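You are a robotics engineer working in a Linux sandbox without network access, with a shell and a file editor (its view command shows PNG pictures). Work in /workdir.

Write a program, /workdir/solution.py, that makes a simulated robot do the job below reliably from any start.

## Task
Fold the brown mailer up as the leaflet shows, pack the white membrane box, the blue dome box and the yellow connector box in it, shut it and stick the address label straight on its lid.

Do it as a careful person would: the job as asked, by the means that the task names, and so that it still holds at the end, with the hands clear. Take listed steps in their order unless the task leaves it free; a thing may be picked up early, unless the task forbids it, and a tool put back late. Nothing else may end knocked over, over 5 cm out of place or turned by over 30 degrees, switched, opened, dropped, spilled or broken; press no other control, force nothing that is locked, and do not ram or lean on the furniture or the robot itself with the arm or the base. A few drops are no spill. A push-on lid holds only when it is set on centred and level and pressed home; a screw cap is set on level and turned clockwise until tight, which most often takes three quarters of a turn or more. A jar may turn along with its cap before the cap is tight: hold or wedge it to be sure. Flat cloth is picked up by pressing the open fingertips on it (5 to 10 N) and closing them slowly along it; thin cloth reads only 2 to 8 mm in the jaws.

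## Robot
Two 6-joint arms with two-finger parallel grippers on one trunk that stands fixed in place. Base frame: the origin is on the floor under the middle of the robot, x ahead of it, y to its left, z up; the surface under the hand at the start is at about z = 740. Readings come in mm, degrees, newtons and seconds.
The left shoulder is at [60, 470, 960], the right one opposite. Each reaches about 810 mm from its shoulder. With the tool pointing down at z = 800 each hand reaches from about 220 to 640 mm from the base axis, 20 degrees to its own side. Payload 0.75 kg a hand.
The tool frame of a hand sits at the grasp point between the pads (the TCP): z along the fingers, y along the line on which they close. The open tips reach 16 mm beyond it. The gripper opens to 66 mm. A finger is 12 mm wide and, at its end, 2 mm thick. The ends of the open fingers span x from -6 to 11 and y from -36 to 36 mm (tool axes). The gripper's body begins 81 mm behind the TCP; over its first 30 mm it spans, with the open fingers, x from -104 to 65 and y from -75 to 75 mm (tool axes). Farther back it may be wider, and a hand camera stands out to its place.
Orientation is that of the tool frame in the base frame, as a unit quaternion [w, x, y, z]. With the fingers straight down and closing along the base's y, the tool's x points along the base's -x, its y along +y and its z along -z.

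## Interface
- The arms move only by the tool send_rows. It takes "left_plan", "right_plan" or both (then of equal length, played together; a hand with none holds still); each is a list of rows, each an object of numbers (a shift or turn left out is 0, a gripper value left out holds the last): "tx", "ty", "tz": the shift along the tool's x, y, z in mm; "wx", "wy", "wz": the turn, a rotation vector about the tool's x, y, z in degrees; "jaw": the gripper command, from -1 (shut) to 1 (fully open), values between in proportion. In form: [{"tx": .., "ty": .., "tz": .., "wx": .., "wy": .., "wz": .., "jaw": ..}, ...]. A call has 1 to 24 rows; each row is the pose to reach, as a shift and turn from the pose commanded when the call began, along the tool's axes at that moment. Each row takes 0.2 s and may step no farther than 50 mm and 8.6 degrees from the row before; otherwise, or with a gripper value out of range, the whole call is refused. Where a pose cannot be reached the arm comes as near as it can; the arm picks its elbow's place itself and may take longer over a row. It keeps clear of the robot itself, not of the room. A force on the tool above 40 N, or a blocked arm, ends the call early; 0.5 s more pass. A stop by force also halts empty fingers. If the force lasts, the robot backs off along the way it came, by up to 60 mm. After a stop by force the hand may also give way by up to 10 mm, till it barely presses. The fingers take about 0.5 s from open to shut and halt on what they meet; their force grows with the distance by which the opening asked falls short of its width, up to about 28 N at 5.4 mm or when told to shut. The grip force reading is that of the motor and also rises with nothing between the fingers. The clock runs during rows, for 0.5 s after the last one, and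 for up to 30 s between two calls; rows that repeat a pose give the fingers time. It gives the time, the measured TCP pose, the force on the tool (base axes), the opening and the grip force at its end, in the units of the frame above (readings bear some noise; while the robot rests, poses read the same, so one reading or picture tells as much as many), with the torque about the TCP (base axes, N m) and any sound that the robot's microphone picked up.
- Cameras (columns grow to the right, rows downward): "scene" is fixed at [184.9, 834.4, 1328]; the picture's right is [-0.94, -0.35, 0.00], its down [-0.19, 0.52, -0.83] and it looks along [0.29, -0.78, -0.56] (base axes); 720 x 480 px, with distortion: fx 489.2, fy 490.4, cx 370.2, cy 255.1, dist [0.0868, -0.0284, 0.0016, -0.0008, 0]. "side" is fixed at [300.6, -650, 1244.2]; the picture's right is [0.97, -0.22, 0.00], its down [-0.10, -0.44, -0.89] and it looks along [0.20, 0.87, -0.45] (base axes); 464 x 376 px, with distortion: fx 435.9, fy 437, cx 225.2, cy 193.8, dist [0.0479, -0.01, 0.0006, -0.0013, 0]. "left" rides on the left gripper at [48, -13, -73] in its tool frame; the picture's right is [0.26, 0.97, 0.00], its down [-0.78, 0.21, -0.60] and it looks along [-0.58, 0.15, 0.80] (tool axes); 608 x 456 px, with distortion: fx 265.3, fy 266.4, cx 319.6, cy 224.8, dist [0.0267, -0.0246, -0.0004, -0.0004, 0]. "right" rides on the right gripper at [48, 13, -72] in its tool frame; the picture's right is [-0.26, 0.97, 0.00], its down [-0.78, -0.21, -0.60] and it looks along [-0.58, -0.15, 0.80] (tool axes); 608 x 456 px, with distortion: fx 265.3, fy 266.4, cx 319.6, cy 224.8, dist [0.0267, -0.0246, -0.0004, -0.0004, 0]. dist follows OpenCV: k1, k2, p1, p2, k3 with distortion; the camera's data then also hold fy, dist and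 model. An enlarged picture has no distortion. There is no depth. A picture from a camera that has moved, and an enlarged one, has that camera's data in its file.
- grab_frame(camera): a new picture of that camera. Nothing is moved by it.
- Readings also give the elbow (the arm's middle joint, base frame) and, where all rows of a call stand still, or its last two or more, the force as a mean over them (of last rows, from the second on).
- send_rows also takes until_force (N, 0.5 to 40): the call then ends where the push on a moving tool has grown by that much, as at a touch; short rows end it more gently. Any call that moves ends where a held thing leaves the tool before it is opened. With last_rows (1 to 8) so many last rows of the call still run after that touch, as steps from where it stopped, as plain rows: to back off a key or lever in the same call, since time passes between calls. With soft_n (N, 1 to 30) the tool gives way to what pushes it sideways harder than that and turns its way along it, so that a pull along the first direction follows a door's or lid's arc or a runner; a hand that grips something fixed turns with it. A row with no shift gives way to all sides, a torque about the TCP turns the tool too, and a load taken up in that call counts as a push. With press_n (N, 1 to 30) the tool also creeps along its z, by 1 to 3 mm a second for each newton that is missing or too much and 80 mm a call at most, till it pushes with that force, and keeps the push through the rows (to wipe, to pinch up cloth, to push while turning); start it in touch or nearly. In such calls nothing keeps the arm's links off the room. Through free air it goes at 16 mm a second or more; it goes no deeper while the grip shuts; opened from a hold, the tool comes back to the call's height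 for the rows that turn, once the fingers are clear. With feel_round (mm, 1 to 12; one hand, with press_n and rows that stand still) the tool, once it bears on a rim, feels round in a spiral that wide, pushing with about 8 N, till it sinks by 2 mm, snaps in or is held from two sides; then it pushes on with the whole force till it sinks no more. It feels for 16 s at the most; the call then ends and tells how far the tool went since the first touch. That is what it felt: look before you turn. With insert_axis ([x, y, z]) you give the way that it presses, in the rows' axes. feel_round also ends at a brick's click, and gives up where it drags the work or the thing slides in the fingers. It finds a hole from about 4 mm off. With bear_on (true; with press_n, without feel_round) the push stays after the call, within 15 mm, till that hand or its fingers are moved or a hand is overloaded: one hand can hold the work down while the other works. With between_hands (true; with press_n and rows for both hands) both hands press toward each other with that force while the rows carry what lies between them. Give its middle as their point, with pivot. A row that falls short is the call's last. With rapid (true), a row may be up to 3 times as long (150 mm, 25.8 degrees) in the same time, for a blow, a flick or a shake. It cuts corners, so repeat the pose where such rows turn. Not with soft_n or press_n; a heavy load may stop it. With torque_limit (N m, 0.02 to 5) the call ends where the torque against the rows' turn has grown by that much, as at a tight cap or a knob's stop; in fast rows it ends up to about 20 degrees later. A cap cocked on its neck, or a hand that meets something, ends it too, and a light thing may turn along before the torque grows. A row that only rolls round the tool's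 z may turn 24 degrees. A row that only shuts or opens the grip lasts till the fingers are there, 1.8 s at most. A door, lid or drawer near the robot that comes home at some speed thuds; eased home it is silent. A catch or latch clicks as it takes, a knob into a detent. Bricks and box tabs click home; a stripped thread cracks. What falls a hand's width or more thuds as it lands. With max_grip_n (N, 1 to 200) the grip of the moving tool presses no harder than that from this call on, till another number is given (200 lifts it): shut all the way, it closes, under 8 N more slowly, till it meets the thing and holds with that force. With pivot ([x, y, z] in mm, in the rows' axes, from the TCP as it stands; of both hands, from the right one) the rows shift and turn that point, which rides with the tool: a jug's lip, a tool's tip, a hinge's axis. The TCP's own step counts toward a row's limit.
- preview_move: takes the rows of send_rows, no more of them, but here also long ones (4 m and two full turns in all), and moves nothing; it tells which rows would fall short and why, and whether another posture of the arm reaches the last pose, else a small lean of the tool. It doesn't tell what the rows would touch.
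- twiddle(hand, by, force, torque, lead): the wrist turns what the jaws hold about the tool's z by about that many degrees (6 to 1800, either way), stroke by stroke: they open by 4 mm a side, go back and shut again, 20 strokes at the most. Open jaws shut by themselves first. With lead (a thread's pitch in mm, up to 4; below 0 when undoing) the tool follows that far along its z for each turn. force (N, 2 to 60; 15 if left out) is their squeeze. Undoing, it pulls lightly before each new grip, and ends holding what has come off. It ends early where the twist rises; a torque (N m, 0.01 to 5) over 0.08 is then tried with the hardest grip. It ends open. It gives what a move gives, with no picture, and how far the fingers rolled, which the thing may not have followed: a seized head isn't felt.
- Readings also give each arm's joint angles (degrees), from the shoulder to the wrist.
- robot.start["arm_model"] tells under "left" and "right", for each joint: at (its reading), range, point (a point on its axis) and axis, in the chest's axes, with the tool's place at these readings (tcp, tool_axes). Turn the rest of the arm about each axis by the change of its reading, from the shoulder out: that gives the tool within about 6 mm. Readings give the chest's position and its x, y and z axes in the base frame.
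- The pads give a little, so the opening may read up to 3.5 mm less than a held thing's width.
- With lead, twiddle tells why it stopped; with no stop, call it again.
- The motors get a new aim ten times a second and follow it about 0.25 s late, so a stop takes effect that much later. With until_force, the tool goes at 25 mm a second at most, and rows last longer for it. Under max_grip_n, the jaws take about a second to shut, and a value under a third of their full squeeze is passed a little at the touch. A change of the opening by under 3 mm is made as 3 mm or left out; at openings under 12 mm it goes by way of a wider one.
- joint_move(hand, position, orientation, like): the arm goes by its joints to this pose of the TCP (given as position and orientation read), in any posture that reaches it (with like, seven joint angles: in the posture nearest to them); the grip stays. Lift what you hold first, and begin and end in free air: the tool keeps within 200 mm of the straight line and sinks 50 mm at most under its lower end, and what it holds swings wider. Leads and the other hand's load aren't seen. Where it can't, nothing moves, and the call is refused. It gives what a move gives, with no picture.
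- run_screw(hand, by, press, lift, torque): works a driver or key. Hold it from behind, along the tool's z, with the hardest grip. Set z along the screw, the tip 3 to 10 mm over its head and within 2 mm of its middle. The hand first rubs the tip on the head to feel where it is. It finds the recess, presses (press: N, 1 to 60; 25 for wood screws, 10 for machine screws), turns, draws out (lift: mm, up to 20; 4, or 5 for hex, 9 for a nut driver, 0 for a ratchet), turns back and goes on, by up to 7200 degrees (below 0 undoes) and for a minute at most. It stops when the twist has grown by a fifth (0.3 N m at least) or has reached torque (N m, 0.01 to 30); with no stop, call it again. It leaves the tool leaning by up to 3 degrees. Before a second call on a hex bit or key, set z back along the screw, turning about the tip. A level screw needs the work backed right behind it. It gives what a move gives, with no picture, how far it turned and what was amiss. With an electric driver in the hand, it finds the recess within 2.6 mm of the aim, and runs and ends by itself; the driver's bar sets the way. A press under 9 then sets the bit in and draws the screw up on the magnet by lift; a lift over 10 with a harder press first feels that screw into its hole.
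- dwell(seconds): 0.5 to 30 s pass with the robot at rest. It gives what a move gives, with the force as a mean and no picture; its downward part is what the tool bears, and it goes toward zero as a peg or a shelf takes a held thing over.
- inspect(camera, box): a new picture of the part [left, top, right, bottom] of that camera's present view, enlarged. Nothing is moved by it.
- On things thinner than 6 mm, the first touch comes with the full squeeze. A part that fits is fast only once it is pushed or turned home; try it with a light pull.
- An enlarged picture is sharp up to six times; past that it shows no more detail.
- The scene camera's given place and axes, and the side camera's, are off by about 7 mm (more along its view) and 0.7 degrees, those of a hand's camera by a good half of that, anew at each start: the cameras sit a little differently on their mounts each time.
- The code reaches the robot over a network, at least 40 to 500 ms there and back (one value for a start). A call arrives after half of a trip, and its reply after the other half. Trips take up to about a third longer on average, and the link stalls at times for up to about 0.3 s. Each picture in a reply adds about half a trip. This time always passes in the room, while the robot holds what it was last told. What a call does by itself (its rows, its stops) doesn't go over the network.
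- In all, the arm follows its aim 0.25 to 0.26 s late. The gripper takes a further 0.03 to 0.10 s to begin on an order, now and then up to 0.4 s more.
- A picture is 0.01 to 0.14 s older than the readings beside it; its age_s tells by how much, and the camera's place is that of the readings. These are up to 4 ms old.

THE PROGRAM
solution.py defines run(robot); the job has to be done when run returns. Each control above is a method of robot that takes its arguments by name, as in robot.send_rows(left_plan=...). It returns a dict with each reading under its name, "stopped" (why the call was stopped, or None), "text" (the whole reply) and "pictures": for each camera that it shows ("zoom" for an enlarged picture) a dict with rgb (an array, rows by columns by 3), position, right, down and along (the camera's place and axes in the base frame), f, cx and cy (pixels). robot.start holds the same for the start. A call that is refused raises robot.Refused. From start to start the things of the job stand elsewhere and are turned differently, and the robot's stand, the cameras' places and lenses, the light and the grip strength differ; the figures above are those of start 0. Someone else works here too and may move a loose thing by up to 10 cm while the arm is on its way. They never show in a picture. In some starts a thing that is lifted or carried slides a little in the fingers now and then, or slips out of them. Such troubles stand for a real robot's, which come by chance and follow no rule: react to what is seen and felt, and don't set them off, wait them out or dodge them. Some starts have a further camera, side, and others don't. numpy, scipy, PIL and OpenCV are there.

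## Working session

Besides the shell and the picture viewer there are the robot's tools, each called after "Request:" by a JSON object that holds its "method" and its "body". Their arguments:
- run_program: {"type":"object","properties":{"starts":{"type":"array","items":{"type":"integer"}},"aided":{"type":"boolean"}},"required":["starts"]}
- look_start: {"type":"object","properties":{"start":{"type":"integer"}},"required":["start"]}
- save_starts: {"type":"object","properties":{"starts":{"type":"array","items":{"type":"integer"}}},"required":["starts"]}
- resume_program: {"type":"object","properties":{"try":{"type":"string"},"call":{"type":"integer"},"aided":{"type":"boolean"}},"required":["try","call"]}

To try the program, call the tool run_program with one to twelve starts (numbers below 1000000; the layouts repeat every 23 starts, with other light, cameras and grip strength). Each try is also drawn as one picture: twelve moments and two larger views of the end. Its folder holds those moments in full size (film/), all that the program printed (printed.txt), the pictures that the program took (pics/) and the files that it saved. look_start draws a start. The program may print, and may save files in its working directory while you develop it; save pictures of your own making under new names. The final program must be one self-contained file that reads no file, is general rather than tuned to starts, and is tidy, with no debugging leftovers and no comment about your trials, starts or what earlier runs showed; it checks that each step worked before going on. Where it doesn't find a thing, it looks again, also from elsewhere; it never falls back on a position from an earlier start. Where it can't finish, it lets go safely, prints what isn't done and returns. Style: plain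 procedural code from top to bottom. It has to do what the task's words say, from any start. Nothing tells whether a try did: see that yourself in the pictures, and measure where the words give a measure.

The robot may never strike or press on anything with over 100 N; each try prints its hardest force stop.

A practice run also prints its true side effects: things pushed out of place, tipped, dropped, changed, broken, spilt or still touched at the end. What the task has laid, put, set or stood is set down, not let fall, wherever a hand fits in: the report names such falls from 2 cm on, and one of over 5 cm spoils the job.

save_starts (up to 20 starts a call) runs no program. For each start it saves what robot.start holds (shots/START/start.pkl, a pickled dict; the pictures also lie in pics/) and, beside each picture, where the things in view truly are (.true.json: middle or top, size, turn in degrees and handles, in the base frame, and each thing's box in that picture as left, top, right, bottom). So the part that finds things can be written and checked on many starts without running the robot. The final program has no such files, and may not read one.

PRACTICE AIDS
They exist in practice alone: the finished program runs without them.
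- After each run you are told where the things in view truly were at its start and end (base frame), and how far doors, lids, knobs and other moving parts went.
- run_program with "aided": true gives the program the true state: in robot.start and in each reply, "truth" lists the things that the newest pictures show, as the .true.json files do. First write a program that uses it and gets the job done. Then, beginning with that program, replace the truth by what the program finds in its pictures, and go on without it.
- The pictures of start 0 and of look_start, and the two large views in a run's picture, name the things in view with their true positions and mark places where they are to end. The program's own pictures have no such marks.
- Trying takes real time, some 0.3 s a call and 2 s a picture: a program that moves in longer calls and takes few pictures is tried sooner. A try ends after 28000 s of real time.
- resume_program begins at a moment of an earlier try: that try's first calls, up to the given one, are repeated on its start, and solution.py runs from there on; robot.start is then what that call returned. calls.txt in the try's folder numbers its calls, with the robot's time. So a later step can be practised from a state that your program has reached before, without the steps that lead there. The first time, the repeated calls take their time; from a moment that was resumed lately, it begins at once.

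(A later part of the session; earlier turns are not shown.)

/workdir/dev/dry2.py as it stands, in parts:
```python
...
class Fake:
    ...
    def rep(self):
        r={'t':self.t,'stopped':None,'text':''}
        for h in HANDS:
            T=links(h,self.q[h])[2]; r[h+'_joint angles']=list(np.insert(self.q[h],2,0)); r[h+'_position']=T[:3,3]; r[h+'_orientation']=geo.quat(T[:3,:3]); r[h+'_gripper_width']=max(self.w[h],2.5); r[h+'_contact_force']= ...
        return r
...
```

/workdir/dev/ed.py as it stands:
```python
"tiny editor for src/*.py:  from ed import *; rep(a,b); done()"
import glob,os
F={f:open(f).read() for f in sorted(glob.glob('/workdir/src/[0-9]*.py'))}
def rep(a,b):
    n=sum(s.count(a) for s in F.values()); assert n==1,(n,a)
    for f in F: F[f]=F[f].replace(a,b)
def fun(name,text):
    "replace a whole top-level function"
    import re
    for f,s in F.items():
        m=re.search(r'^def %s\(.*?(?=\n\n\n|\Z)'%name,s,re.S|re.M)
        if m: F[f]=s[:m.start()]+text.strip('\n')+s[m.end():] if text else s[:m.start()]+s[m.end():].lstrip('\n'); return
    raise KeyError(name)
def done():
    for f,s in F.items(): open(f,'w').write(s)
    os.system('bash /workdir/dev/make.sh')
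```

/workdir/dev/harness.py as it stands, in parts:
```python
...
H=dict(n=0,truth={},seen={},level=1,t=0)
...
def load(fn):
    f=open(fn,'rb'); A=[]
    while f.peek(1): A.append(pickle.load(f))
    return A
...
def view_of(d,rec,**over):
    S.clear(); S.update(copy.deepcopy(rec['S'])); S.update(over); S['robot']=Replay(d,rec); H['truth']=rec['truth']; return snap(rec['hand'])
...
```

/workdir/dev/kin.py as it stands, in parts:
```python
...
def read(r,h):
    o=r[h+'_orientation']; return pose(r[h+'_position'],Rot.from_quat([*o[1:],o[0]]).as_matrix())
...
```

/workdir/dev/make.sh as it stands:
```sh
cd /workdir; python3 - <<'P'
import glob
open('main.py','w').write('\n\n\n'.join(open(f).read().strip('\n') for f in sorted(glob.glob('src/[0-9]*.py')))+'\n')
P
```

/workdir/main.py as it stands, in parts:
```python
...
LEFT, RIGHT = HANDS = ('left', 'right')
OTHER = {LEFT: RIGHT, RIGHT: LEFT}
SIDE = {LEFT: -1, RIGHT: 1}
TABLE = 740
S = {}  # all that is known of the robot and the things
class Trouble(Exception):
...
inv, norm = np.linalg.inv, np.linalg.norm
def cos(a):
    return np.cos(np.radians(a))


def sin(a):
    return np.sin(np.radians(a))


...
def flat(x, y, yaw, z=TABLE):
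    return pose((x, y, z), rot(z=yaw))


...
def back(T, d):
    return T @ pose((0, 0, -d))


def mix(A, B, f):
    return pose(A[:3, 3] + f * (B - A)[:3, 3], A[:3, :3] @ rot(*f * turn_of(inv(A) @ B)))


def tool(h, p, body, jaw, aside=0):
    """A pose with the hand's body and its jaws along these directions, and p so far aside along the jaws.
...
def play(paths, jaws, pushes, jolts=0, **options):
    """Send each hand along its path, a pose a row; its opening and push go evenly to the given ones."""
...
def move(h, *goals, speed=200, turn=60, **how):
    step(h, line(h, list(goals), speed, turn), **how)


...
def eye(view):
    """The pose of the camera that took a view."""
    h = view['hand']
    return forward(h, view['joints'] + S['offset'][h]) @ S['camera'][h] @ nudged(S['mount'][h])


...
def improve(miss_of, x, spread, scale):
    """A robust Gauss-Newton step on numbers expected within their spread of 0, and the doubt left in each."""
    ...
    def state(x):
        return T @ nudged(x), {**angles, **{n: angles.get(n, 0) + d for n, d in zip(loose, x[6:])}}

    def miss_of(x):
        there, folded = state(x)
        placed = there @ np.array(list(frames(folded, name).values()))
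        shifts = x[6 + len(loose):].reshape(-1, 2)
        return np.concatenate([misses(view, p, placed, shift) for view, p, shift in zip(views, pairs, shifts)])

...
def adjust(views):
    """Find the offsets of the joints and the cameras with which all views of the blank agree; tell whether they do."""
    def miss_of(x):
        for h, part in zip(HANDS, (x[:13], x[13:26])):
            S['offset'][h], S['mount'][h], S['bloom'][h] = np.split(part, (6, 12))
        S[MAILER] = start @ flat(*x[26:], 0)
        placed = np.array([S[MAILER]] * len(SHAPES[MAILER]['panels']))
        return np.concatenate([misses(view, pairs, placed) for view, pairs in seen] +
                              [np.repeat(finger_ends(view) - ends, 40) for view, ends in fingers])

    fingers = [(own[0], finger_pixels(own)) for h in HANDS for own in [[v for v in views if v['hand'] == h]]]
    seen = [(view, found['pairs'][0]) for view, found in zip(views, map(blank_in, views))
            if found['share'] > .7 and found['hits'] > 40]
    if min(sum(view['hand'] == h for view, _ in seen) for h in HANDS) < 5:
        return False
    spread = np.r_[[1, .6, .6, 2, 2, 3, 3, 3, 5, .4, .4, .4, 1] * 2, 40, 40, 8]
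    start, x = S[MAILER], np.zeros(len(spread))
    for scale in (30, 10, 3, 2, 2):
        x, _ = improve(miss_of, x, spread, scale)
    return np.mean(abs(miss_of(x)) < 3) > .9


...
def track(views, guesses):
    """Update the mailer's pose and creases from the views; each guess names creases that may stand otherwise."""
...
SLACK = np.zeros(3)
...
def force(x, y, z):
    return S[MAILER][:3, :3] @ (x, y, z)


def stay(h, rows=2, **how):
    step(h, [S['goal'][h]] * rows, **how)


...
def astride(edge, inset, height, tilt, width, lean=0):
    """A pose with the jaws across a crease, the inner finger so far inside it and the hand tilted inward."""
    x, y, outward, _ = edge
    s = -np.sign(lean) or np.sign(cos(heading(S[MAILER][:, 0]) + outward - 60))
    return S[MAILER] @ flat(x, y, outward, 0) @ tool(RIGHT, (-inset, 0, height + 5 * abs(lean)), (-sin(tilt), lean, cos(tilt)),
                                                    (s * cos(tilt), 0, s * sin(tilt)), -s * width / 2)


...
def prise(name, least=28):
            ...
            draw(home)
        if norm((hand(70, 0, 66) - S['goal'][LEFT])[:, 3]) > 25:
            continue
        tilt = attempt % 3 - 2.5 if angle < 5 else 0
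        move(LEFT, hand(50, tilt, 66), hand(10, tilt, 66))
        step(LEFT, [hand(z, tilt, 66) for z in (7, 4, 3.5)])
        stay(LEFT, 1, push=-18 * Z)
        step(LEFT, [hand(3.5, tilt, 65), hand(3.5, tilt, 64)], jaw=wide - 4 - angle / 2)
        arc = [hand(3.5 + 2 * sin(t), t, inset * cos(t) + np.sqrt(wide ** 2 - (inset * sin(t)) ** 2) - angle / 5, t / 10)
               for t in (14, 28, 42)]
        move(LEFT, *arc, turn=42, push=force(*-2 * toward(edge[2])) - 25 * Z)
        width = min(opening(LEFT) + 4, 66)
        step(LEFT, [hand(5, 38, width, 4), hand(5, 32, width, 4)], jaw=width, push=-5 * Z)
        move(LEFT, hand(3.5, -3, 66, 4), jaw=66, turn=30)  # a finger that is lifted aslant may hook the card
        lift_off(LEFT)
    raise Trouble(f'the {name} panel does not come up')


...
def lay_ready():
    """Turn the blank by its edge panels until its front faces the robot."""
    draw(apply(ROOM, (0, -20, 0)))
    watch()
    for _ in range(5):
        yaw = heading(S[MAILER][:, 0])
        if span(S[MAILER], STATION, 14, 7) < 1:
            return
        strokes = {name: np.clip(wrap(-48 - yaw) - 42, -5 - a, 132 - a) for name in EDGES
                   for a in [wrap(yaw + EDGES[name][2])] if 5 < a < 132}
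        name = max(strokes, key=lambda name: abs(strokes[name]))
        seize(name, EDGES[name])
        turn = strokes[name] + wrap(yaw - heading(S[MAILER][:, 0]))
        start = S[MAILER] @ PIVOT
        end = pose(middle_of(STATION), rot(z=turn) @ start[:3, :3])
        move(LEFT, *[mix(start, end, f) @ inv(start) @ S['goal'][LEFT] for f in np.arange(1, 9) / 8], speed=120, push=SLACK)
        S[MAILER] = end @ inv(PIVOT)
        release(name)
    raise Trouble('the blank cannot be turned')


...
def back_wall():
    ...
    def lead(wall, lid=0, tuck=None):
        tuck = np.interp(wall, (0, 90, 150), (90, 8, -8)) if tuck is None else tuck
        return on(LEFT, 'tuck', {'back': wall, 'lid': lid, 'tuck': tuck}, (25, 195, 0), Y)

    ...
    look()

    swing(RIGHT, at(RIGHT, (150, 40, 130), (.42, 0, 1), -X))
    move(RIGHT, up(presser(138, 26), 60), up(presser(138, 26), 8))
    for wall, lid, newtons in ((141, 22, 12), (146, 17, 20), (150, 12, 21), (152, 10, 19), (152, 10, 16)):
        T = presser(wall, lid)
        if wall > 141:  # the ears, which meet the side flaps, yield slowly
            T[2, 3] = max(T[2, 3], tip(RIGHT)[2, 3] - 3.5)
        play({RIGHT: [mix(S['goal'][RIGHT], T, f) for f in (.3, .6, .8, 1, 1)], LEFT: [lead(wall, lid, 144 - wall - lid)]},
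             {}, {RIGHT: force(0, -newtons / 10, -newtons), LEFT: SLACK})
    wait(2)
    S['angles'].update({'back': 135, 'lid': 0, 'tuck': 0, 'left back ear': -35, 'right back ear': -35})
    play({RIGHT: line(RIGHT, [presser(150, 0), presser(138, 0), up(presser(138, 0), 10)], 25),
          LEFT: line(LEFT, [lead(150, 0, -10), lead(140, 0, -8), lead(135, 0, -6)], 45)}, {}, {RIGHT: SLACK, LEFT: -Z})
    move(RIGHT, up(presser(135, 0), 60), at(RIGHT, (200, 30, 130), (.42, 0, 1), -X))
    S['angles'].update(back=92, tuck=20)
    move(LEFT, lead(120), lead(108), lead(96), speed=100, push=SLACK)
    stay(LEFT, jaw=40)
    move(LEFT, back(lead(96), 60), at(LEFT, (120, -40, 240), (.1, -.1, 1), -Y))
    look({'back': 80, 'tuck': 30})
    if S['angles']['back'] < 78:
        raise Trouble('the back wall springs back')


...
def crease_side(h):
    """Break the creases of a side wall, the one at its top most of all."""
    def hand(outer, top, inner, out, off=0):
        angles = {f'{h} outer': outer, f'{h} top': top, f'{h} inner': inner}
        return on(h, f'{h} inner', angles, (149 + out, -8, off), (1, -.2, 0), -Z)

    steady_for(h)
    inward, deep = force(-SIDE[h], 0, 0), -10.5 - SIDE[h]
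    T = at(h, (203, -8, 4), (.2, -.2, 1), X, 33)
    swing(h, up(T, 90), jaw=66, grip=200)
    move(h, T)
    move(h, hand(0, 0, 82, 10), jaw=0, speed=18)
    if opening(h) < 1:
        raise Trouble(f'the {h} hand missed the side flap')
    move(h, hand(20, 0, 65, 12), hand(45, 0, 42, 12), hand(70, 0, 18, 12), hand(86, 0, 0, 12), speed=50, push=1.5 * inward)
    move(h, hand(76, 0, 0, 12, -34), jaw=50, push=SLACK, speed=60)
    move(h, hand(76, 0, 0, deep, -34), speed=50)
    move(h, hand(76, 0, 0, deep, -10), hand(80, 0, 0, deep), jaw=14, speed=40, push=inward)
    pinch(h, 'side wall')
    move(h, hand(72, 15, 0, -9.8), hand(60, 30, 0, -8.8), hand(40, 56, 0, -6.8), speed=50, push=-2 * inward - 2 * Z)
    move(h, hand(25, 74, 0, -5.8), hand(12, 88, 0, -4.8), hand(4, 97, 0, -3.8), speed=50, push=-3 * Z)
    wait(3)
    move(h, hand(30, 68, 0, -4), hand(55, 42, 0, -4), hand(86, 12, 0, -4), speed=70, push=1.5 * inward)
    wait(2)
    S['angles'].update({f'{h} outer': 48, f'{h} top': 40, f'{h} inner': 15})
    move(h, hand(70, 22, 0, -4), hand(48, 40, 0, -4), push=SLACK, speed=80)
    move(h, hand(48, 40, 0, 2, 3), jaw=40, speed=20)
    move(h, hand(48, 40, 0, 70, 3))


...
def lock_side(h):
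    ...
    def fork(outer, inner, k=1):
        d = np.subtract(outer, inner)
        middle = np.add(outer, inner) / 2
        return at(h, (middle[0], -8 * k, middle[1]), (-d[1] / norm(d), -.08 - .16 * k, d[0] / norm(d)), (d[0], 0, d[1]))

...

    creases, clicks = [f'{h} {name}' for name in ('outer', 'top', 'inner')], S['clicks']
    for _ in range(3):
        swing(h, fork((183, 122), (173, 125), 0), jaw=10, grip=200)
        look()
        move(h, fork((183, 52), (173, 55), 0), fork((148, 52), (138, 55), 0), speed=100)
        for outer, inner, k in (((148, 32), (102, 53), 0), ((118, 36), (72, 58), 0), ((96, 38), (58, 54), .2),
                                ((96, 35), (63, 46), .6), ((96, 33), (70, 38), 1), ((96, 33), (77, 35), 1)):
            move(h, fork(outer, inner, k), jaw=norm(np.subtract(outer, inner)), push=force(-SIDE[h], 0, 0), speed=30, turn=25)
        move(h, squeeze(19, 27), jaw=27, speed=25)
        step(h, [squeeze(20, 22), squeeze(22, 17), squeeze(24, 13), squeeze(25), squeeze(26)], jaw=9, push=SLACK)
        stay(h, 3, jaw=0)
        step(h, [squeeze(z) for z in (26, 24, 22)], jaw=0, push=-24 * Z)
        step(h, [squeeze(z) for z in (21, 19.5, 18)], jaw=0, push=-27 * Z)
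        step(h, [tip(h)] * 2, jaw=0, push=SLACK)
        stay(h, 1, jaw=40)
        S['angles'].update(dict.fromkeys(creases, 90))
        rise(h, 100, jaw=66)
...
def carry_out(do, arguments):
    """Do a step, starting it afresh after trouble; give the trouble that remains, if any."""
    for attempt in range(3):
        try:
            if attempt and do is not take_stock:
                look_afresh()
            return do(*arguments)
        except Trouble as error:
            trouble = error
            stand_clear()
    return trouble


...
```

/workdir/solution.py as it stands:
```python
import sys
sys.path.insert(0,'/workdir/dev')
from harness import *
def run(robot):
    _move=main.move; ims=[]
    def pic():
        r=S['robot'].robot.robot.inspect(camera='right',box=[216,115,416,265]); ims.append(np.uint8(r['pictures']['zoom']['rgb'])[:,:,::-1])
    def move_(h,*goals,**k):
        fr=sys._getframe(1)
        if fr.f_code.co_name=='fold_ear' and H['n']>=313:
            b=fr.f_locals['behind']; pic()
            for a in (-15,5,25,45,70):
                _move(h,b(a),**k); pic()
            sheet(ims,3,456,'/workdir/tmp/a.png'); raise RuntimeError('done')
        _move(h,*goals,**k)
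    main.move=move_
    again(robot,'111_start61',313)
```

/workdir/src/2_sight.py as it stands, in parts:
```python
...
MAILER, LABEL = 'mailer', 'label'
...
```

```bash
cd /workdir; cat > tmp/e2.py <<'EOF'
from ed import *
rep("""    S['angles'].update(back=92, tuck=20)
    move(LEFT, lead(120), lead(108), lead(96), speed=100, push=SLACK)
    stay(LEFT, jaw=40)
    move(LEFT, back(lead(96), 60),""","""    S['angles'].update(back=86, tuck=20)
    move(LEFT, *map(lead, (120, 108, 96, 87)), speed=100, push=SLACK)  # past upright, its ears would scrape
    stay(LEFT, jaw=40)
    move(LEFT, back(lead(87), 60),""")
rep("if S['angles']['back'] < 78:","if S['angles']['back'] < 75:")
rep("""    return S[MAILER] @ flat(x, y, outward, 0) @ tool(RIGHT, (-inset, 0, height + 5 * abs(lean)), (-sin(tilt), lean, cos(tilt)),
                                                    (s * cos(tilt), 0, s * sin(tilt)), -s * width / 2)
""","""    body, jaw = (-sin(tilt), lean, cos(tilt)), (s * cos(tilt), 0, s * sin(tilt))
    hand = tool(RIGHT, (-inset, 0, height + 5 * abs(lean)), body, jaw, -s * width / 2)
    return S[MAILER] @ flat(x, y, outward, 0) @ hand
""")
rep("""        arc = [hand(3.5 + 2 * sin(t), t, inset * cos(t) + np.sqrt(wide ** 2 - (inset * sin(t)) ** 2) - angle / 5, t / 10)
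               for t in (14, 28, 42)]
""","""        chords = {t: inset * cos(t) + np.sqrt(wide ** 2 - (inset * sin(t)) ** 2) for t in (14, 28, 42)}
        arc = [hand(3.5 + 2 * sin(t), t, chord - angle / 5, t / 10) for t, chord in chords.items()]
""")
rep("""        move(LEFT, *[mix(start, end, f) @ inv(start) @ S['goal'][LEFT] for f in np.arange(1, 9) / 8], speed=120, push=SLACK)
""","""        way = [mix(start, end, f) @ inv(start) @ S['goal'][LEFT] for f in np.arange(1, 9) / 8]
        move(LEFT, *way, speed=120, push=SLACK)
""")
rep("""        play({RIGHT: [mix(S['goal'][RIGHT], T, f) for f in (.3, .6, .8, 1, 1)], LEFT: [lead(wall, lid, 144 - wall - lid)]},
             {}, {RIGHT: force(0, -newtons / 10, -newtons), LEFT: SLACK})
""","""        play({RIGHT: [mix(S['goal'][RIGHT], T, f) for f in (.3, .6, .8, 1, 1)],
              LEFT: [lead(wall, lid, 144 - wall - lid)]}, {}, {RIGHT: force(0, -newtons / 10, -newtons), LEFT: SLACK})
""")
rep("""    move(h, hand(20, 0, 65, 12), hand(45, 0, 42, 12), hand(70, 0, 18, 12), hand(86, 0, 0, 12), speed=50, push=1.5 * inward)
""","""    move(h, hand(20, 0, 65, 12), hand(45, 0, 42, 12), hand(70, 0, 18, 12), hand(86, 0, 0, 12),
         speed=50, push=1.5 * inward)
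""")
rep("""            move(h, fork(outer, inner, k), jaw=norm(np.subtract(outer, inner)), push=force(-SIDE[h], 0, 0), speed=30, turn=25)
""","""            width = norm(np.subtract(outer, inner))
            move(h, fork(outer, inner, k), jaw=width, push=force(-SIDE[h], 0, 0), speed=30, turn=25)
""")
done()
EOF
dev/py /workdir/tmp/e2.py; awk 'length>120{print FILENAME": "FNR": "length}' main.py; sed -n '/^def match/,/^def vantage/p' src/2_sight.py; python3 dev/dry2.py "[15,8]" 1 30 | cut -c1-160
```

```text
def match(view, name, T, angles, leeway):
    """Pair the points of a thing's silhouette with the nearest edges of its colour in a view.

    Gives the points, their panels, the edges' pixels and normals, and how many points were in view.
    """
    model = SHAPES[name]
    placed = inv(eye(view)) @ T @ np.array(list(frames(angles, name).values()))
    mask = cover(view, [apply(F, [(x, y, z) for x, y in panel[3] for z in (0, model['thickness'])])
                        for F, panel in zip(placed, model['panels'].values())])
    F, points = placed[model['part']], model['rim'].copy()
    to_eye = inv(placed)[model['part'], :3, 3] - points
    points[:, 2] = model['thickness'] * ((to_eye[:, 2] > 0) != ((to_eye * model['out']).sum(1) > 0))
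    there = np.einsum('nij,nj->ni', F[:, :3, :3], points) + F[:, :3, 3]
    at = pixels(view, there)
    along = pixels(view, there + np.einsum('nij,nj->ni', F[:, :3, :3], np.cross((0, 0, .1), model['out']))) - at
    normal = along[:, ::-1] * (-1, 1) * np.sign(to_eye[:, 2:]) / (norm(along, axis=1, keepdims=True) + 1e-9)
    probes = at[:, None] + np.array([-3, 2, 4])[:, None] * normal[:, None]
    shown = (there[:, 2] > 20) & ~sample(view['hidden'], probes, 1).any(1) & (sample(mask, probes)[:, 1:] < .5).all(1)
    if name == WHITE:  # its sides are as grey as the table
        shown &= points[:, 2] > 0
    steps = np.arange(-leeway - 2, leeway + 2.1, .5)
    rays = at[:, None] + steps[:, None] * normal[:, None]
    shade = np.where(sample(view['hidden'], rays, 1) > 0, np.nan, sample(tint(view, model['colour']), rays))
    drop = np.nan_to_num((shade[:, :-6] - shade[:, 6:]) * (shade[:, :-6] > -.3) * (shade[:, 6:] < .3))
    steps = steps[3:-3]
    peak = (np.minimum(drop, 1.2) + .1 * drop - .5 * abs(steps) / leeway).argmax(1)
    drop *= abs(steps - steps[peak][:, None]) < 4
    weight = np.maximum(drop - .6 * drop.max(1, keepdims=True), 0)
    edge = at + normal * (weight @ steps / (weight.sum(1) + 1e-9))[:, None]
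    good = shown & (drop.max(1) > .7)
    return points[good], model['part'][good], edge[good], normal[good], shown.sum()


def misses(view, pairs, placed, shift=0):
    """By how many pixels paired points miss their edges, with the panels in these frames."""
    points, part, edge, normal, _ = pairs
    F = (inv(eye(view)) @ placed)[part]
    at = pixels(view, np.einsum('nij,nj->ni', F[:, :3, :3], points) + F[:, :3, 3])
    return ((at + shift - edge) * normal).sum(1) + S['bloom'][view['hand']]


def improve(miss_of, x, spread, scale):
    """A robust Gauss-Newton step on numbers expected within their spread of 0, and the doubt left in each."""
    miss = miss_of(x)
    J = np.array([miss_of(x + d) - miss for d in np.diag(spread) / 1000]).T * 1000
    change = np.zeros(len(x))
    for _ in range(6):
        weight = 1 / (scale ** 2 + (miss + J @ change) ** 2)
        doubt = inv(J.T * weight @ J + np.eye(len(x)))
        change = -doubt @ (J.T * weight @ miss + x / spread)
    return x + change * spread, np.sqrt(np.diag(doubt)) * spread


def fit(views, name, T, angles, spread, loose, leeways=(24, 16, 10, 6, 4, 3)):
    """Refine a thing's pose, and the angles of its loose creases, from its silhouette in the views."""
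    spread = np.r_[spread, list(loose.values()), [PLAY] * 2 * len(views)]
    x = np.zeros(len(spread))

    def state(x):
        return T @ nudged(x), {**angles, **{n: angles.get(n, 0) + d for n, d in zip(loose, x[6:])}}

    def miss_of(x):
        there, folded = state(x)
        placed = there @ np.array(list(frames(folded, name).values()))
        shifts = x[6 + len(loose):].reshape(-1, 2)
        return np.concatenate([misses(view, p, placed, shift) for view, p, shift in zip(views, pairs, shifts)])

    for leeway in leeways:
        pairs = [match(view, name, *state(x), leeway) for view in views]
        x, doubt = improve(miss_of, x, spread, leeway / 4)
    hits = (abs(miss_of(x)) < 2).sum()
    return dict(pose=state(x)[0], angles=state(x)[1], pairs=pairs, hits=hits,
                share=hits / (sum(p[4] for p in pairs) + 1), doubt=dict(zip([*'xyzuvw', *loose], doubt)))


# ---------------------------------------------------------------- calibration

PIVOT = pose((0, 37, 0))  # the middle of the flat blank


def vantage(h, target, bearing, distance, height):
15 parked [[588.0, 400.0], [592.0, 348.0], [588.0, 472.0]]
15 | back_wall:1132>send:235 | right rail-right wing -10
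15 | front_wall:1165>send:235 | left rail-left wing 5
15 | fold_ear:1225>send:235 | right d405-tuck -0
15 | crease_side:1257>send:235 | left d405-platform 21
15 | lock_side:1312>send:235 | left cam-left wing 7
15 | lock_side:1318>send:235 | left rail-left inner 1
15 | lock_side:1312>send:235 | right cam-right wing 7
15 | lock_side:1318>send:235 | right rail-right inner -2
slant 56 8 15 time 793
8 parked [[588.0, 456.0], [588.0, 400.0], [484.0, 440.0]]
8 | fold_ear:1222>send:235 | right rail-feeder -5
8 | fold_ear:1224>send:235 | right d405-feeder -0
8 | fold_ear:1225>send:235 | left rail-left inner 2
slant 48 -30 8 time 792
```

```bash
cd /workdir; grep -n "doubt" main.py dev/harness.py | cut -c1-140; cat > dev/unused.py <<'EOF'
import ast,collections
src=open('/workdir/main.py').read(); t=ast.parse(src)
loads=collections.Counter(n.id for n in ast.walk(t) if isinstance(n,ast.Name) and isinstance(n.ctx,ast.Load))
for n in t.body:
    if isinstance(n,ast.FunctionDef):
        if not loads[n.name]: print('unused function',n.name)
        L={m.id for m in ast.walk(n) if isinstance(m,ast.Name) and isinstance(m.ctx,ast.Load)}
        for m in ast.walk(n):
            if isinstance(m,ast.Name) and isinstance(m.ctx,ast.Store) and m.id not in L and m.id!='_': print('unused local',n.name,m.id)
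            if isinstance(m,ast.arg) and m.arg not in L: print('unused arg',n.name,m.arg)
    elif isinstance(n,ast.Assign):
        for m in ast.walk(n):
            if isinstance(m,ast.Name) and isinstance(m.ctx,ast.Store) and not loads[m.id]: print('unused global',m.id)
EOF
python3 dev/unused.py
```

```text
main.py:563:    """A robust Gauss-Newton step on numbers expected within their spread of 0, and the doubt left in each."""
main.py:569:        doubt = inv(J.T * weight @ J + np.eye(len(x)))
main.py:570:        change = -doubt @ (J.T * weight @ miss + x / spread)
main.py:571:    return x + change * spread, np.sqrt(np.diag(doubt)) * spread
main.py:590:        x, doubt = improve(miss_of, x, spread, leeway / 4)
main.py:593:                share=hits / (sum(p[4] for p in pairs) + 1), doubt=dict(zip([*'xyzuvw', *loose], doubt)))
unused global OTHER
unused function run
```

```bash
cd /workdir; cat > tmp/e2.py <<'EOF'
from ed import *
fun('improve','''def improve(miss_of, x, spread, scale):
    """A robust Gauss-Newton step on numbers that are expected within their spread of 0."""
    miss = miss_of(x)
    J = np.array([miss_of(x + d) - miss for d in np.diag(spread) / 1000]).T * 1000
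    change = np.zeros(len(x))
    for _ in range(6):
        weight = 1 / (scale ** 2 + (miss + J @ change) ** 2)
        change = -inv(J.T * weight @ J + np.eye(len(x))) @ (J.T * weight @ miss + x / spread)
    return x + change * spread
''')
rep("x, doubt = improve(miss_of, x, spread, leeway / 4)","x = improve(miss_of, x, spread, leeway / 4)")
rep("x, _ = improve(miss_of, x, spread, scale)","x = improve(miss_of, x, spread, scale)")
rep("""    return dict(pose=state(x)[0], angles=state(x)[1], pairs=pairs, hits=hits,
                share=hits / (sum(p[4] for p in pairs) + 1), doubt=dict(zip([*'xyzuvw', *loose], doubt)))
""","""    share = hits / (sum(shown for *_, shown in pairs) + 1)
    return dict(pose=state(x)[0], angles=state(x)[1], pairs=pairs, hits=hits, share=share)
""")
rep("OTHER = {LEFT: RIGHT, RIGHT: LEFT}\n","")
rep("        except Trouble as error:","        except (Trouble, S['robot'].Refused) as error:")
done()
EOF
dev/py /workdir/tmp/e2.py; python3 dev/unused.py; python3 dev/dry2.py "[3]" 1 30 | tail -1; cat > tmp/t.py <<'EOF'
from harness import *
d='/workdir/runs/112_start51'
V=[r for r in load(d+'/views.pkl') if 'clamp' in r['where']][:2]
vs=[view_of(d,r) for r in V]; H['out']=sys.stdout
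print(main.track(vs,()))
EOF
dev/py /workdir/tmp/t.py; cp main.py solution.py; cp main.py dev/main114.py
```

```text
unused function run
slant 48 -30 3 time 769
#0  LOOK 0.97/181 was 2.7,-0.6,-0.5 is -0.5,-1.8,-0.2 lbe=89+14 lfe=89+11 lt=86+8
True
```

Request:
{"method": "run_program", "body": {"starts": [69,70,71,72,73,74,75,76,77,78,79,80]}}

```text
start 69: the program ran to its end; ended at 143 s after 176 calls; force stops 0; side effects: none; picture: runs/114_start69/film.png
truly, at the start (base frame, mm): brown mailer middle [393.0, 148.0, 741.0], turned -76.0 degrees; white membrane box middle [458.0, 446.0, 748.0], turned -32.0 degrees; brown mailer inside top [397.0, 149.0, 743.0], turned -76.0 degrees; blue dome box middle [581.0, 359.0, 748.0], turned 99.0 degrees; yellow connector box middle [654.0, 327.0, 748.0], turned 177.0 degrees; address label middle [510.0, -199.0, 815.0], turned -97.0 degrees; brown mailer right front ear middle [350.0, 23.0, 741.0], turned to -0.0 degrees (shut 90.0, open 0.0); brown mailer right wall top middle [428.0, 6.0, 741.0], turned to 0.0 degrees (shut 90.0, open 0.0); brown mailer right outer wall middle [421.0, 33.0, 741.0], turned to -0.0 degrees (shut 90.0, open 0.0); brown mailer right inner wall middle [435.0, -20.0, 741.0], turned to 0.0 degrees (shut 90.0, open 0.0); brown mailer front wall middle [323.0, 130.0, 741.0], turned to 0.0 degrees (shut 90.0, open 0.0); brown mailer right back ear middle [489.0, 57.0, 741.0], turned to 0.0 degrees (shut 90.0, open 0.0); brown mailer left inner wall middle [352.0, 316.0, 741.0], turned to 0.0 degrees (shut 90.0, open 0.0); brown mailer left wall top middle [358.0, 289.0, 741.0], turned to 0.0 degrees (shut 90.0, open 0.0); brown mailer left outer wall middle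 [365.0, 262.0, 741.0], turned to -0.0 degrees (shut 90.0, open 0.0); brown mailer back wall middle [464.0, 165.0, 741.0], turned to -0.0 degrees (shut 90.0, open 0.0)
truly, at the end (base frame, mm): brown mailer middle [393.0, 148.0, 741.0], turned -76.0 degrees; white membrane box middle [458.0, 446.0, 748.0], turned -32.0 degrees; brown mailer inside top [397.0, 149.0, 743.0], turned -76.0 degrees; blue dome box middle [581.0, 359.0, 748.0], turned 99.0 degrees; yellow connector box middle [654.0, 327.0, 748.0], turned 177.0 degrees; address label middle [510.0, -199.0, 815.0], turned -97.0 degrees; brown mailer left inner wall middle [352.0, 316.0, 741.0], turned to 0.0 degrees (shut 90.0, open 0.0); brown mailer left wall top middle [358.0, 289.0, 741.0], turned to 0.0 degrees (shut 90.0, open 0.0); brown mailer left outer wall middle [365.0, 262.0, 741.0], turned to -0.0 degrees (shut 90.0, open 0.0); brown mailer left front ear middle [297.0, 238.0, 741.0], turned to -0.0 degrees (shut 90.0, open 0.0); brown mailer left back ear middle [436.0, 272.0, 741.0], turned to 0.0 degrees (shut 90.0, open 0.0); brown mailer left lid wing middle [510.0, 279.0, 741.0], turned to 0.0 degrees (shut 90.0, open 0.0); brown mailer front wall middle [323.0, 130.0, 741.0], turned to 0.0 degrees (shut 90.0, open 0.0); label feeder middle [570.0, -207.0, 777.0], turned -97.0 degrees; brown mailer back wall middle [464.0, 165.0, 741.0], turned to -0.0 degrees (shut 90.0, open 0.0); brown mailer lid middle [533.0, 182.0, 741.0], turned to -0.0 degrees (shut 90.0, open 0.0)
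truly, parts that move: brown mailer right front ear turns from 90 (shut) to 0 (open) degrees: -0 at the start, -0 to -0 on the way, -0 at the end; brown mailer right wall top turns from 90 (shut) to 0 (open) degrees: 0 at the start, 0 to 0 on the way, 0 at the end; brown mailer right outer wall turns from 90 (shut) to 0 (open) degrees: -0 at the start, -0 to -0 on the way, -0 at the end; brown mailer right inner wall turns from 90 (shut) to 0 (open) degrees: 0 at the start, 0 to 0 on the way, 0 at the end; brown mailer front wall turns from 90 (shut) to 0 (open) degrees: 0 at the start, 0 to 0 on the way, 0 at the end; brown mailer right back ear turns from 90 (shut) to 0 (open) degrees: 0 at the start, 0 to 0 on the way, 0 at the end; brown mailer left inner wall turns from 90 (shut) to 0 (open) degrees: 0 at the start, 0 to 0 on the way, 0 at the end; brown mailer left wall top turns from 90 (shut) to 0 (open) degrees: 0 at the start, 0 to 0 on the way, 0 at the end
Gave up: the views of the mailer do not agree. Not done: find the things, make room, lay the blank ready, raise its edges, fold the back wall up, fold the front wall up and the right ears in, crease the right side, fold the left ears in, crease the left side, lock the left side, lock the right side, fold the right wing, fold the left wing, fold the tuck flap, pack the white box, pack the blue box, pack the yellow box, shut the lid, lay the label on the lid, press it on

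start 70: the program ran to its end; ended at 1000 s after 667 calls; force stops 4, the hardest at 42 N; side effects: none; picture: runs/114_start70/film.png
truly, at the start (base frame, mm): brown mailer middle [379.0, -66.0, 741.0], turned -96.0 degrees; white membrane box middle [553.0, 194.0, 748.0], turned 166.0 degrees; brown mailer inside top [383.0, -67.0, 743.0], turned -96.0 degrees; blue dome box middle [330.0, 232.0, 748.0], turned 34.0 degrees; yellow connector box middle [567.0, 102.0, 748.0], turned -63.0 degrees; address label middle [534.0, -313.0, 815.0], turned -93.0 degrees; brown mailer right outer wall middle [366.0, -184.0, 741.0], turned to -0.0 degrees (shut 90.0, open 0.0); brown mailer right wall top middle [363.0, -211.0, 741.0], turned to 0.0 degrees (shut 90.0, open 0.0); brown mailer right inner wall middle [360.0, -238.0, 741.0], turned to 0.0 degrees (shut 90.0, open 0.0); brown mailer right back ear middle [438.0, -184.0, 741.0], turned to 0.0 degrees (shut 90.0, open 0.0); brown mailer right front ear middle [296.0, -169.0, 741.0], turned to -0.0 degrees (shut 90.0, open 0.0); brown mailer left inner wall middle [398.0, 105.0, 741.0], turned to 0.0 degrees (shut 90.0, open 0.0); brown mailer back wall middle [452.0, -74.0, 741.0], turned to -0.0 degrees (shut 90.0, open 0.0); brown mailer left wall top middle [395.0, 79.0, 741.0], turned to 0.0 degrees (shut 90.0, open 0.0); brown mailer right lid wing middle [513.0, -181.0, 741.0], turned to 0.0 degrees (shut 90.0, open 0.0); brown mailer front wall middle [307.0, -59.0, 741.0], turned to 0.0 degrees (shut 90.0, open 0.0)
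truly, at the end (base frame, mm): brown mailer middle [365.0, 107.0, 741.0], turned -79.0 degrees; white membrane box middle [361.0, 128.0, 751.0], turned 100.0 degrees; brown mailer inside top [369.0, 108.0, 743.0], turned -79.0 degrees; blue dome box middle [377.0, 101.0, 767.0], turned -170.0 degrees; yellow connector box middle [361.0, 150.0, 767.0], turned -169.0 degrees; address label middle [368.0, 84.0, 790.0], turned -78.0 degrees; brown mailer left wall top middle [347.0, 196.0, 791.0], turned to 80.7 degrees (shut 90.0, open 0.0); brown mailer left outer wall middle [347.0, 199.0, 766.0], turned to 89.5 degrees (shut 90.0, open 0.0); brown mailer left lid wing middle [350.0, 187.0, 771.0], turned to 92.7 degrees (shut 90.0, open 0.0); brown mailer left inner wall middle [348.0, 192.0, 768.0], turned to 98.3 degrees (shut 90.0, open 0.0); brown mailer left back ear middle [374.0, 201.0, 764.0], turned to 89.4 degrees (shut 90.0, open 0.0); brown mailer left front ear middle [320.0, 190.0, 765.0], turned to 89.4 degrees (shut 90.0, open 0.0); brown mailer lid middle [365.0, 107.0, 788.0], turned to 91.5 degrees (shut 90.0, open 0.0); brown mailer back wall middle [412.0, 116.0, 766.0], turned to 91.3 degrees (shut 90.0, open 0.0); brown mailer front wall middle [317.0, 98.0, 766.0], turned to 89.2 degrees (shut 90.0, open 0.0); brown mailer tuck flap middle [320.0, 98.0, 765.0], turned to 88.0 degrees (shut 90.0, open 0.0)
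truly, parts that move: brown mailer right outer wall turns from 90 (shut) to 0 (open) degrees: -0 at the start, -0.2 to 90.5 on the way, 89.5 at the end; brown mailer right wall top turns from 90 (shut) to 0 (open) degrees: 0 at the start, -4.6 to 93.6 on the way, 81.1 at the end; brown mailer right inner wall turns from 90 (shut) to 0 (open) degrees: 0 at the start, 0 to 110.8 on the way, 98 at the end; brown mailer right back ear turns from 90 (shut) to 0 (open) degrees: 0 at the start, -70.2 to 163.7 on the way, 89.4 at the end; brown mailer right front ear turns from 90 (shut) to 0 (open) degrees: -0 at the start, -0 to 157.5 on the way, 89.4 at the end; brown mailer left inner wall turns from 90 (shut) to 0 (open) degrees: 0 at the start, -0.1 to 110.4 on the way, 98.3 at the end; brown mailer back wall turns from 90 (shut) to 0 (open) degrees: -0 at the start, -0.1 to 160 on the way, 91.3 at the end; brown mailer left wall top turns from 90 (shut) to 0 (open) degrees: 0 at the start, -2.6 to 94.1 on the way, 80.7 at the end

start 71: the program ran to its end; ended at 864 s after 698 calls; force stops 0; side effects: none; picture: runs/114_start71/film.png
truly, at the start (base frame, mm): brown mailer middle [341.0, -102.0, 741.0], turned -82.0 degrees; white membrane box middle [430.0, 299.0, 748.0], turned 58.0 degrees; brown mailer inside top [345.0, -102.0, 743.0], turned -82.0 degrees; blue dome box middle [376.0, 180.0, 748.0], turned -138.0 degrees; yellow connector box middle [440.0, 86.0, 748.0], turned 51.0 degrees; address label middle [448.0, -313.0, 815.0], turned -84.0 degrees; brown mailer left inner wall middle [317.0, 69.0, 741.0], turned to 0.0 degrees (shut 90.0, open 0.0); brown mailer left wall top middle [321.0, 42.0, 741.0], turned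 to 0.0 degrees (shut 90.0, open 0.0); brown mailer left outer wall middle [325.0, 15.0, 741.0], turned to -0.0 degrees (shut 90.0, open 0.0); brown mailer left back ear middle [397.0, 17.0, 741.0], turned to 0.0 degrees (shut 90.0, open 0.0); brown mailer left front ear middle [255.0, -2.0, 741.0], turned to -0.0 degrees (shut 90.0, open 0.0); brown mailer front wall middle [269.0, -112.0, 741.0], turned to 0.0 degrees (shut 90.0, open 0.0); brown mailer left lid wing middle [471.0, 16.0, 741.0], turned to 0.0 degrees (shut 90.0, open 0.0); brown mailer right front ear middle [285.0, -221.0, 741.0], turned to -0.0 degrees (shut 90.0, open 0.0); brown mailer back wall middle [413.0, -92.0, 741.0], turned to -0.0 degrees (shut 90.0, open 0.0); brown mailer right outer wall middle [357.0, -219.0, 741.0], turned to -0.0 degrees (shut 90.0, open 0.0)
truly, at the end (base frame, mm): brown mailer middle [367.0, 99.0, 741.0], turned -79.0 degrees; white membrane box middle [363.0, 118.0, 751.0], turned 101.0 degrees; brown mailer inside top [371.0, 99.0, 743.0], turned -79.0 degrees; blue dome box middle [378.0, 90.0, 767.0], turned 10.0 degrees; yellow connector box middle [367.0, 140.0, 767.0], turned 10.0 degrees; address label middle [373.0, 79.0, 790.0], turned -78.0 degrees; brown mailer left wall top middle [350.0, 187.0, 791.0], turned to 82.5 degrees (shut 90.0, open 0.0); brown mailer left outer wall middle [349.0, 190.0, 766.0], turned to 89.5 degrees (shut 90.0, open 0.0); brown mailer left lid wing middle [352.0, 178.0, 771.0], turned to 95.6 degrees (shut 90.0, open 0.0); brown mailer left inner wall middle [351.0, 183.0, 768.0], turned to 96.6 degrees (shut 90.0, open 0.0); brown mailer left back ear middle [377.0, 192.0, 764.0], turned to 89.4 degrees (shut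 90.0, open 0.0); brown mailer left front ear middle [322.0, 182.0, 765.0], turned to 89.4 degrees (shut 90.0, open 0.0); label feeder middle [508.0, -306.0, 777.0], turned -84.0 degrees; brown mailer lid middle [368.0, 99.0, 788.0], turned to 91.5 degrees (shut 90.0, open 0.0); brown mailer back wall middle [414.0, 108.0, 766.0], turned to 91.3 degrees (shut 90.0, open 0.0); brown mailer front wall middle [319.0, 89.0, 766.0], turned to 89.2 degrees (shut 90.0, open 0.0)
truly, parts that move: brown mailer left inner wall turns from 90 (shut) to 0 (open) degrees: 0 at the start, -0.1 to 109.8 on the way, 96.6 at the end; brown mailer left wall top turns from 90 (shut) to 0 (open) degrees: 0 at the start, -2.5 to 92.5 on the way, 82.5 at the end; brown mailer left outer wall turns from 90 (shut) to 0 (open) degrees: -0 at the start, -0.3 to 90.5 on the way, 89.5 at the end; brown mailer left back ear turns from 90 (shut) to 0 (open) degrees: 0 at the start, -33.9 to 166.9 on the way, 89.4 at the end; brown mailer left front ear turns from 90 (shut) to 0 (open) degrees: -0 at the start, -0 to 149.9 on the way, 89.4 at the end; brown mailer front wall turns from 90 (shut) to 0 (open) degrees: 0 at the start, 0 to 89.7 on the way, 89.2 at the end; brown mailer left lid wing turns from 90 (shut) to 0 (open) degrees: 0 at the start, -0.1 to 172 on the way, 95.6 at the end; brown mailer right front ear turns from 90 (shut) to 0 (open) degrees: -0 at the start, -0 to 152.3 on the way, 89.4 at the end

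start 72: the program ran to its end; ended at 1221 s after 724 calls; force stops 7, the hardest at 44 N; side effects: none; picture: runs/114_start72/film.png
truly, at the start (base frame, mm): brown mailer middle [324.0, 47.0, 741.0], turned -99.0 degrees; white membrane box middle [504.0, 283.0, 748.0], turned 157.0 degrees; brown mailer inside top [328.0, 47.0, 743.0], turned -99.0 degrees; blue dome box middle [519.0, 430.0, 748.0], turned -121.0 degrees; yellow connector box middle [435.0, 376.0, 748.0], turned -102.0 degrees; address label middle [513.0, -253.0, 815.0], turned -101.0 degrees; brown mailer right outer wall middle [305.0, -69.0, 741.0], turned to -0.0 degrees (shut 90.0, open 0.0); brown mailer right wall top middle [301.0, -97.0, 741.0], turned to 0.0 degrees (shut 90.0, open 0.0); brown mailer right front ear middle [236.0, -50.0, 741.0], turned to -0.0 degrees (shut 90.0, open 0.0); brown mailer right inner wall middle [297.0, -123.0, 741.0], turned to 0.0 degrees (shut 90.0, open 0.0); brown mailer right back ear middle [377.0, -73.0, 741.0], turned to 0.0 degrees (shut 90.0, open 0.0); brown mailer front wall middle [253.0, 59.0, 741.0], turned to 0.0 degrees (shut 90.0, open 0.0); brown mailer back wall middle [397.0, 36.0, 741.0], turned to -0.0 degrees (shut 90.0, open 0.0); brown mailer right lid wing middle [452.0, -74.0, 741.0], turned to 0.0 degrees (shut 90.0, open 0.0); brown mailer left inner wall middle [352.0, 218.0, 741.0], turned to 0.0 degrees (shut 90.0, open 0.0); brown mailer lid middle [467.0, 24.0, 741.0], turned to -0.0 degrees (shut 90.0, open 0.0)
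truly, at the end (base frame, mm): brown mailer middle [421.0, -385.0, 741.0], turned -81.0 degrees; white membrane box middle [397.0, -355.0, 751.0], turned 99.0 degrees; brown mailer inside top [425.0, -384.0, 743.0], turned -81.0 degrees; blue dome box middle [401.0, -355.0, 767.0], turned -172.0 degrees; yellow connector box middle [392.0, -321.0, 767.0], turned -171.0 degrees; address label middle [424.0, -103.0, 740.0], turned 47.0 degrees; brown mailer tuck flap middle [383.0, -392.0, 844.0], turned to 70.5 degrees (shut 90.0, open 0.0); brown mailer left lid wing middle [410.0, -304.0, 810.0], turned to 90.5 degrees (shut 90.0, open 0.0); brown mailer lid middle [435.0, -383.0, 822.0], turned to 47.7 degrees (shut 90.0, open 0.0); brown mailer left wall top middle [407.0, -296.0, 791.0], turned to 81.6 degrees (shut 90.0, open 0.0); brown mailer left front ear middle [379.0, -301.0, 765.0], turned to 89.4 degrees (shut 90.0, open 0.0); brown mailer left inner wall middle [407.0, -300.0, 768.0], turned to 97.4 degrees (shut 90.0, open 0.0); brown mailer left outer wall middle [406.0, -293.0, 766.0], turned to 89.5 degrees (shut 90.0, open 0.0); brown mailer front wall middle [373.0, -393.0, 766.0], turned to 89.2 degrees (shut 90.0, open 0.0); brown mailer right lid wing middle [436.0, -465.0, 810.0], turned to 91.0 degrees (shut 90.0, open 0.0); brown mailer left back ear middle [434.0, -292.0, 765.0], turned to 89.4 degrees (shut 90.0, open 0.0)
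truly, parts that move: brown mailer right outer wall turns from 90 (shut) to 0 (open) degrees: -0 at the start, -5.8 to 90.5 on the way, 89.4 at the end; brown mailer right wall top turns from 90 (shut) to 0 (open) degrees: 0 at the start, -4.5 to 96.9 on the way, 86.9 at the end; brown mailer right front ear turns from 90 (shut) to 0 (open) degrees: -0 at the start, -0 to 151.4 on the way, 89.4 at the end; brown mailer right inner wall turns from 90 (shut) to 0 (open) degrees: 0 at the start, 0 to 108.9 on the way, 92.2 at the end; brown mailer right back ear turns from 90 (shut) to 0 (open) degrees: 0 at the start, -71.6 to 153.2 on the way, 89.4 at the end; brown mailer front wall turns from 90 (shut) to 0 (open) degrees: 0 at the start, 0 to 95.3 on the way, 89.2 at the end; brown mailer back wall turns from 90 (shut) to 0 (open) degrees: -0 at the start, -0.2 to 160.4 on the way, 89.9 at the end; brown mailer right lid wing turns from 90 (shut) to 0 (open) degrees: 0 at the start, 0 to 172 on the way, 91 at the end
Gave up: the mailer is nowhere to be seen. Not done: lay the label on the lid, press it on

start 73: the program ran to its end; ended at 813 s after 666 calls; force stops 0; side effects: none; picture: runs/114_start73/film.png
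truly, at the start (base frame, mm): brown mailer middle [382.0, 11.0, 741.0], turned -66.0 degrees; white membrane box middle [633.0, 263.0, 748.0], turned 50.0 degrees; brown mailer inside top [385.0, 13.0, 743.0], turned -66.0 degrees; blue dome box middle [294.0, 272.0, 748.0], turned -74.0 degrees; yellow connector box middle [500.0, 274.0, 748.0], turned 67.0 degrees; address label middle [296.0, -261.0, 815.0], turned -85.0 degrees; brown mailer front wall middle [315.0, -18.0, 741.0], turned to 0.0 degrees (shut 90.0, open 0.0); brown mailer right front ear middle [361.0, -119.0, 741.0], turned to -0.0 degrees (shut 90.0, open 0.0); brown mailer right outer wall middle [429.0, -97.0, 741.0], turned to -0.0 degrees (shut 90.0, open 0.0); brown mailer right wall top middle [440.0, -122.0, 741.0], turned to 0.0 degrees (shut 90.0, open 0.0); brown mailer back wall middle [449.0, 41.0, 741.0], turned to -0.0 degrees (shut 90.0, open 0.0); brown mailer right back ear middle [492.0, -61.0, 741.0], turned to 0.0 degrees (shut 90.0, open 0.0); brown mailer right inner wall middle [451.0, -147.0, 741.0], turned to 0.0 degrees (shut 90.0, open 0.0); brown mailer left front ear middle [272.0, 84.0, 741.0], turned to -0.0 degrees (shut 90.0, open 0.0); brown mailer left outer wall middle [334.0, 119.0, 741.0], turned to -0.0 degrees (shut 90.0, open 0.0); label feeder middle [357.0, -256.0, 777.0], turned -85.0 degrees
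truly, at the end (base frame, mm): brown mailer middle [370.0, 110.0, 741.0], turned -80.0 degrees; white membrane box middle [368.0, 132.0, 751.0], turned 99.0 degrees; brown mailer inside top [374.0, 111.0, 743.0], turned -80.0 degrees; blue dome box middle [381.0, 104.0, 767.0], turned -171.0 degrees; yellow connector box middle [371.0, 155.0, 767.0], turned 9.0 degrees; address label middle [374.0, 89.0, 790.0], turned -80.0 degrees; label feeder middle [357.0, -256.0, 777.0], turned -85.0 degrees; brown mailer left wall top middle [354.0, 199.0, 791.0], turned to 81.1 degrees (shut 90.0, open 0.0); brown mailer left outer wall middle [353.0, 202.0, 766.0], turned to 89.5 degrees (shut 90.0, open 0.0); brown mailer left lid wing middle [356.0, 190.0, 771.0], turned to 91.7 degrees (shut 90.0, open 0.0); brown mailer left inner wall middle [355.0, 195.0, 768.0], turned to 97.9 degrees (shut 90.0, open 0.0); brown mailer left back ear middle [381.0, 203.0, 764.0], turned to 89.4 degrees (shut 90.0, open 0.0); brown mailer left front ear middle [326.0, 194.0, 765.0], turned to 89.4 degrees (shut 90.0, open 0.0); brown mailer lid middle [371.0, 110.0, 788.0], turned to 91.5 degrees (shut 90.0, open 0.0); brown mailer back wall middle [417.0, 118.0, 766.0], turned to 91.3 degrees (shut 90.0, open 0.0); brown mailer front wall middle [322.0, 101.0, 766.0], turned to 89.2 degrees (shut 90.0, open 0.0)
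truly, parts that move: brown mailer front wall turns from 90 (shut) to 0 (open) degrees: 0 at the start, 0 to 89.8 on the way, 89.2 at the end; brown mailer right front ear turns from 90 (shut) to 0 (open) degrees: -0 at the start, -0 to 158.8 on the way, 89.4 at the end; brown mailer right outer wall turns from 90 (shut) to 0 (open) degrees: -0 at the start, -0.2 to 90.5 on the way, 89.4 at the end; brown mailer right wall top turns from 90 (shut) to 0 (open) degrees: 0 at the start, -2.7 to 92.3 on the way, 86.6 at the end; brown mailer back wall turns from 90 (shut) to 0 (open) degrees: -0 at the start, -0.2 to 159.7 on the way, 91.3 at the end; brown mailer right back ear turns from 90 (shut) to 0 (open) degrees: 0 at the start, -69.4 to 165.2 on the way, 89.4 at the end; brown mailer right inner wall turns from 90 (shut) to 0 (open) degrees: 0 at the start, 0 to 110.3 on the way, 92.6 at the end; brown mailer left front ear turns from 90 (shut) to 0 (open) degrees: -0 at the start, -0 to 151.8 on the way, 89.4 at the end

start 74: the program ran to its end; ended at 888 s after 658 calls; force stops 1, the hardest at 40 N; side effects: none; picture: runs/114_start74/film.png
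truly, at the start (base frame, mm): brown mailer middle [359.0, 18.0, 741.0], turned -29.0 degrees; white membrane box middle [436.0, 323.0, 748.0], turned -113.0 degrees; brown mailer inside top [360.0, 22.0, 743.0], turned -29.0 degrees; blue dome box middle [332.0, 265.0, 748.0], turned -175.0 degrees; yellow connector box middle [590.0, 255.0, 748.0], turned -39.0 degrees; address label middle [427.0, -260.0, 815.0], turned -81.0 degrees; brown mailer front wall middle [323.0, -45.0, 741.0], turned to 0.0 degrees (shut 90.0, open 0.0); brown mailer left front ear middle [227.0, 9.0, 741.0], turned to -0.0 degrees (shut 90.0, open 0.0); brown mailer left outer wall middle [255.0, 76.0, 741.0], turned to -0.0 degrees (shut 90.0, open 0.0); brown mailer left wall top middle [231.0, 89.0, 741.0], turned to -0.0 degrees (shut 90.0, open 0.0); brown mailer right front ear middle [421.0, -98.0, 741.0], turned to -0.0 degrees (shut 90.0, open 0.0); brown mailer left inner wall middle [207.0, 102.0, 741.0], turned to 0.0 degrees (shut 90.0, open 0.0); brown mailer back wall middle [394.0, 82.0, 741.0], turned to -0.0 degrees (shut 90.0, open 0.0); brown mailer left back ear middle [297.0, 135.0, 741.0], turned to 0.0 degrees (shut 90.0, open 0.0); brown mailer right outer wall middle [462.0, -39.0, 741.0], turned to -0.0 degrees (shut 90.0, open 0.0); brown mailer right wall top middle [486.0, -52.0, 741.0], turned to 0.0 degrees (shut 90.0, open 0.0)
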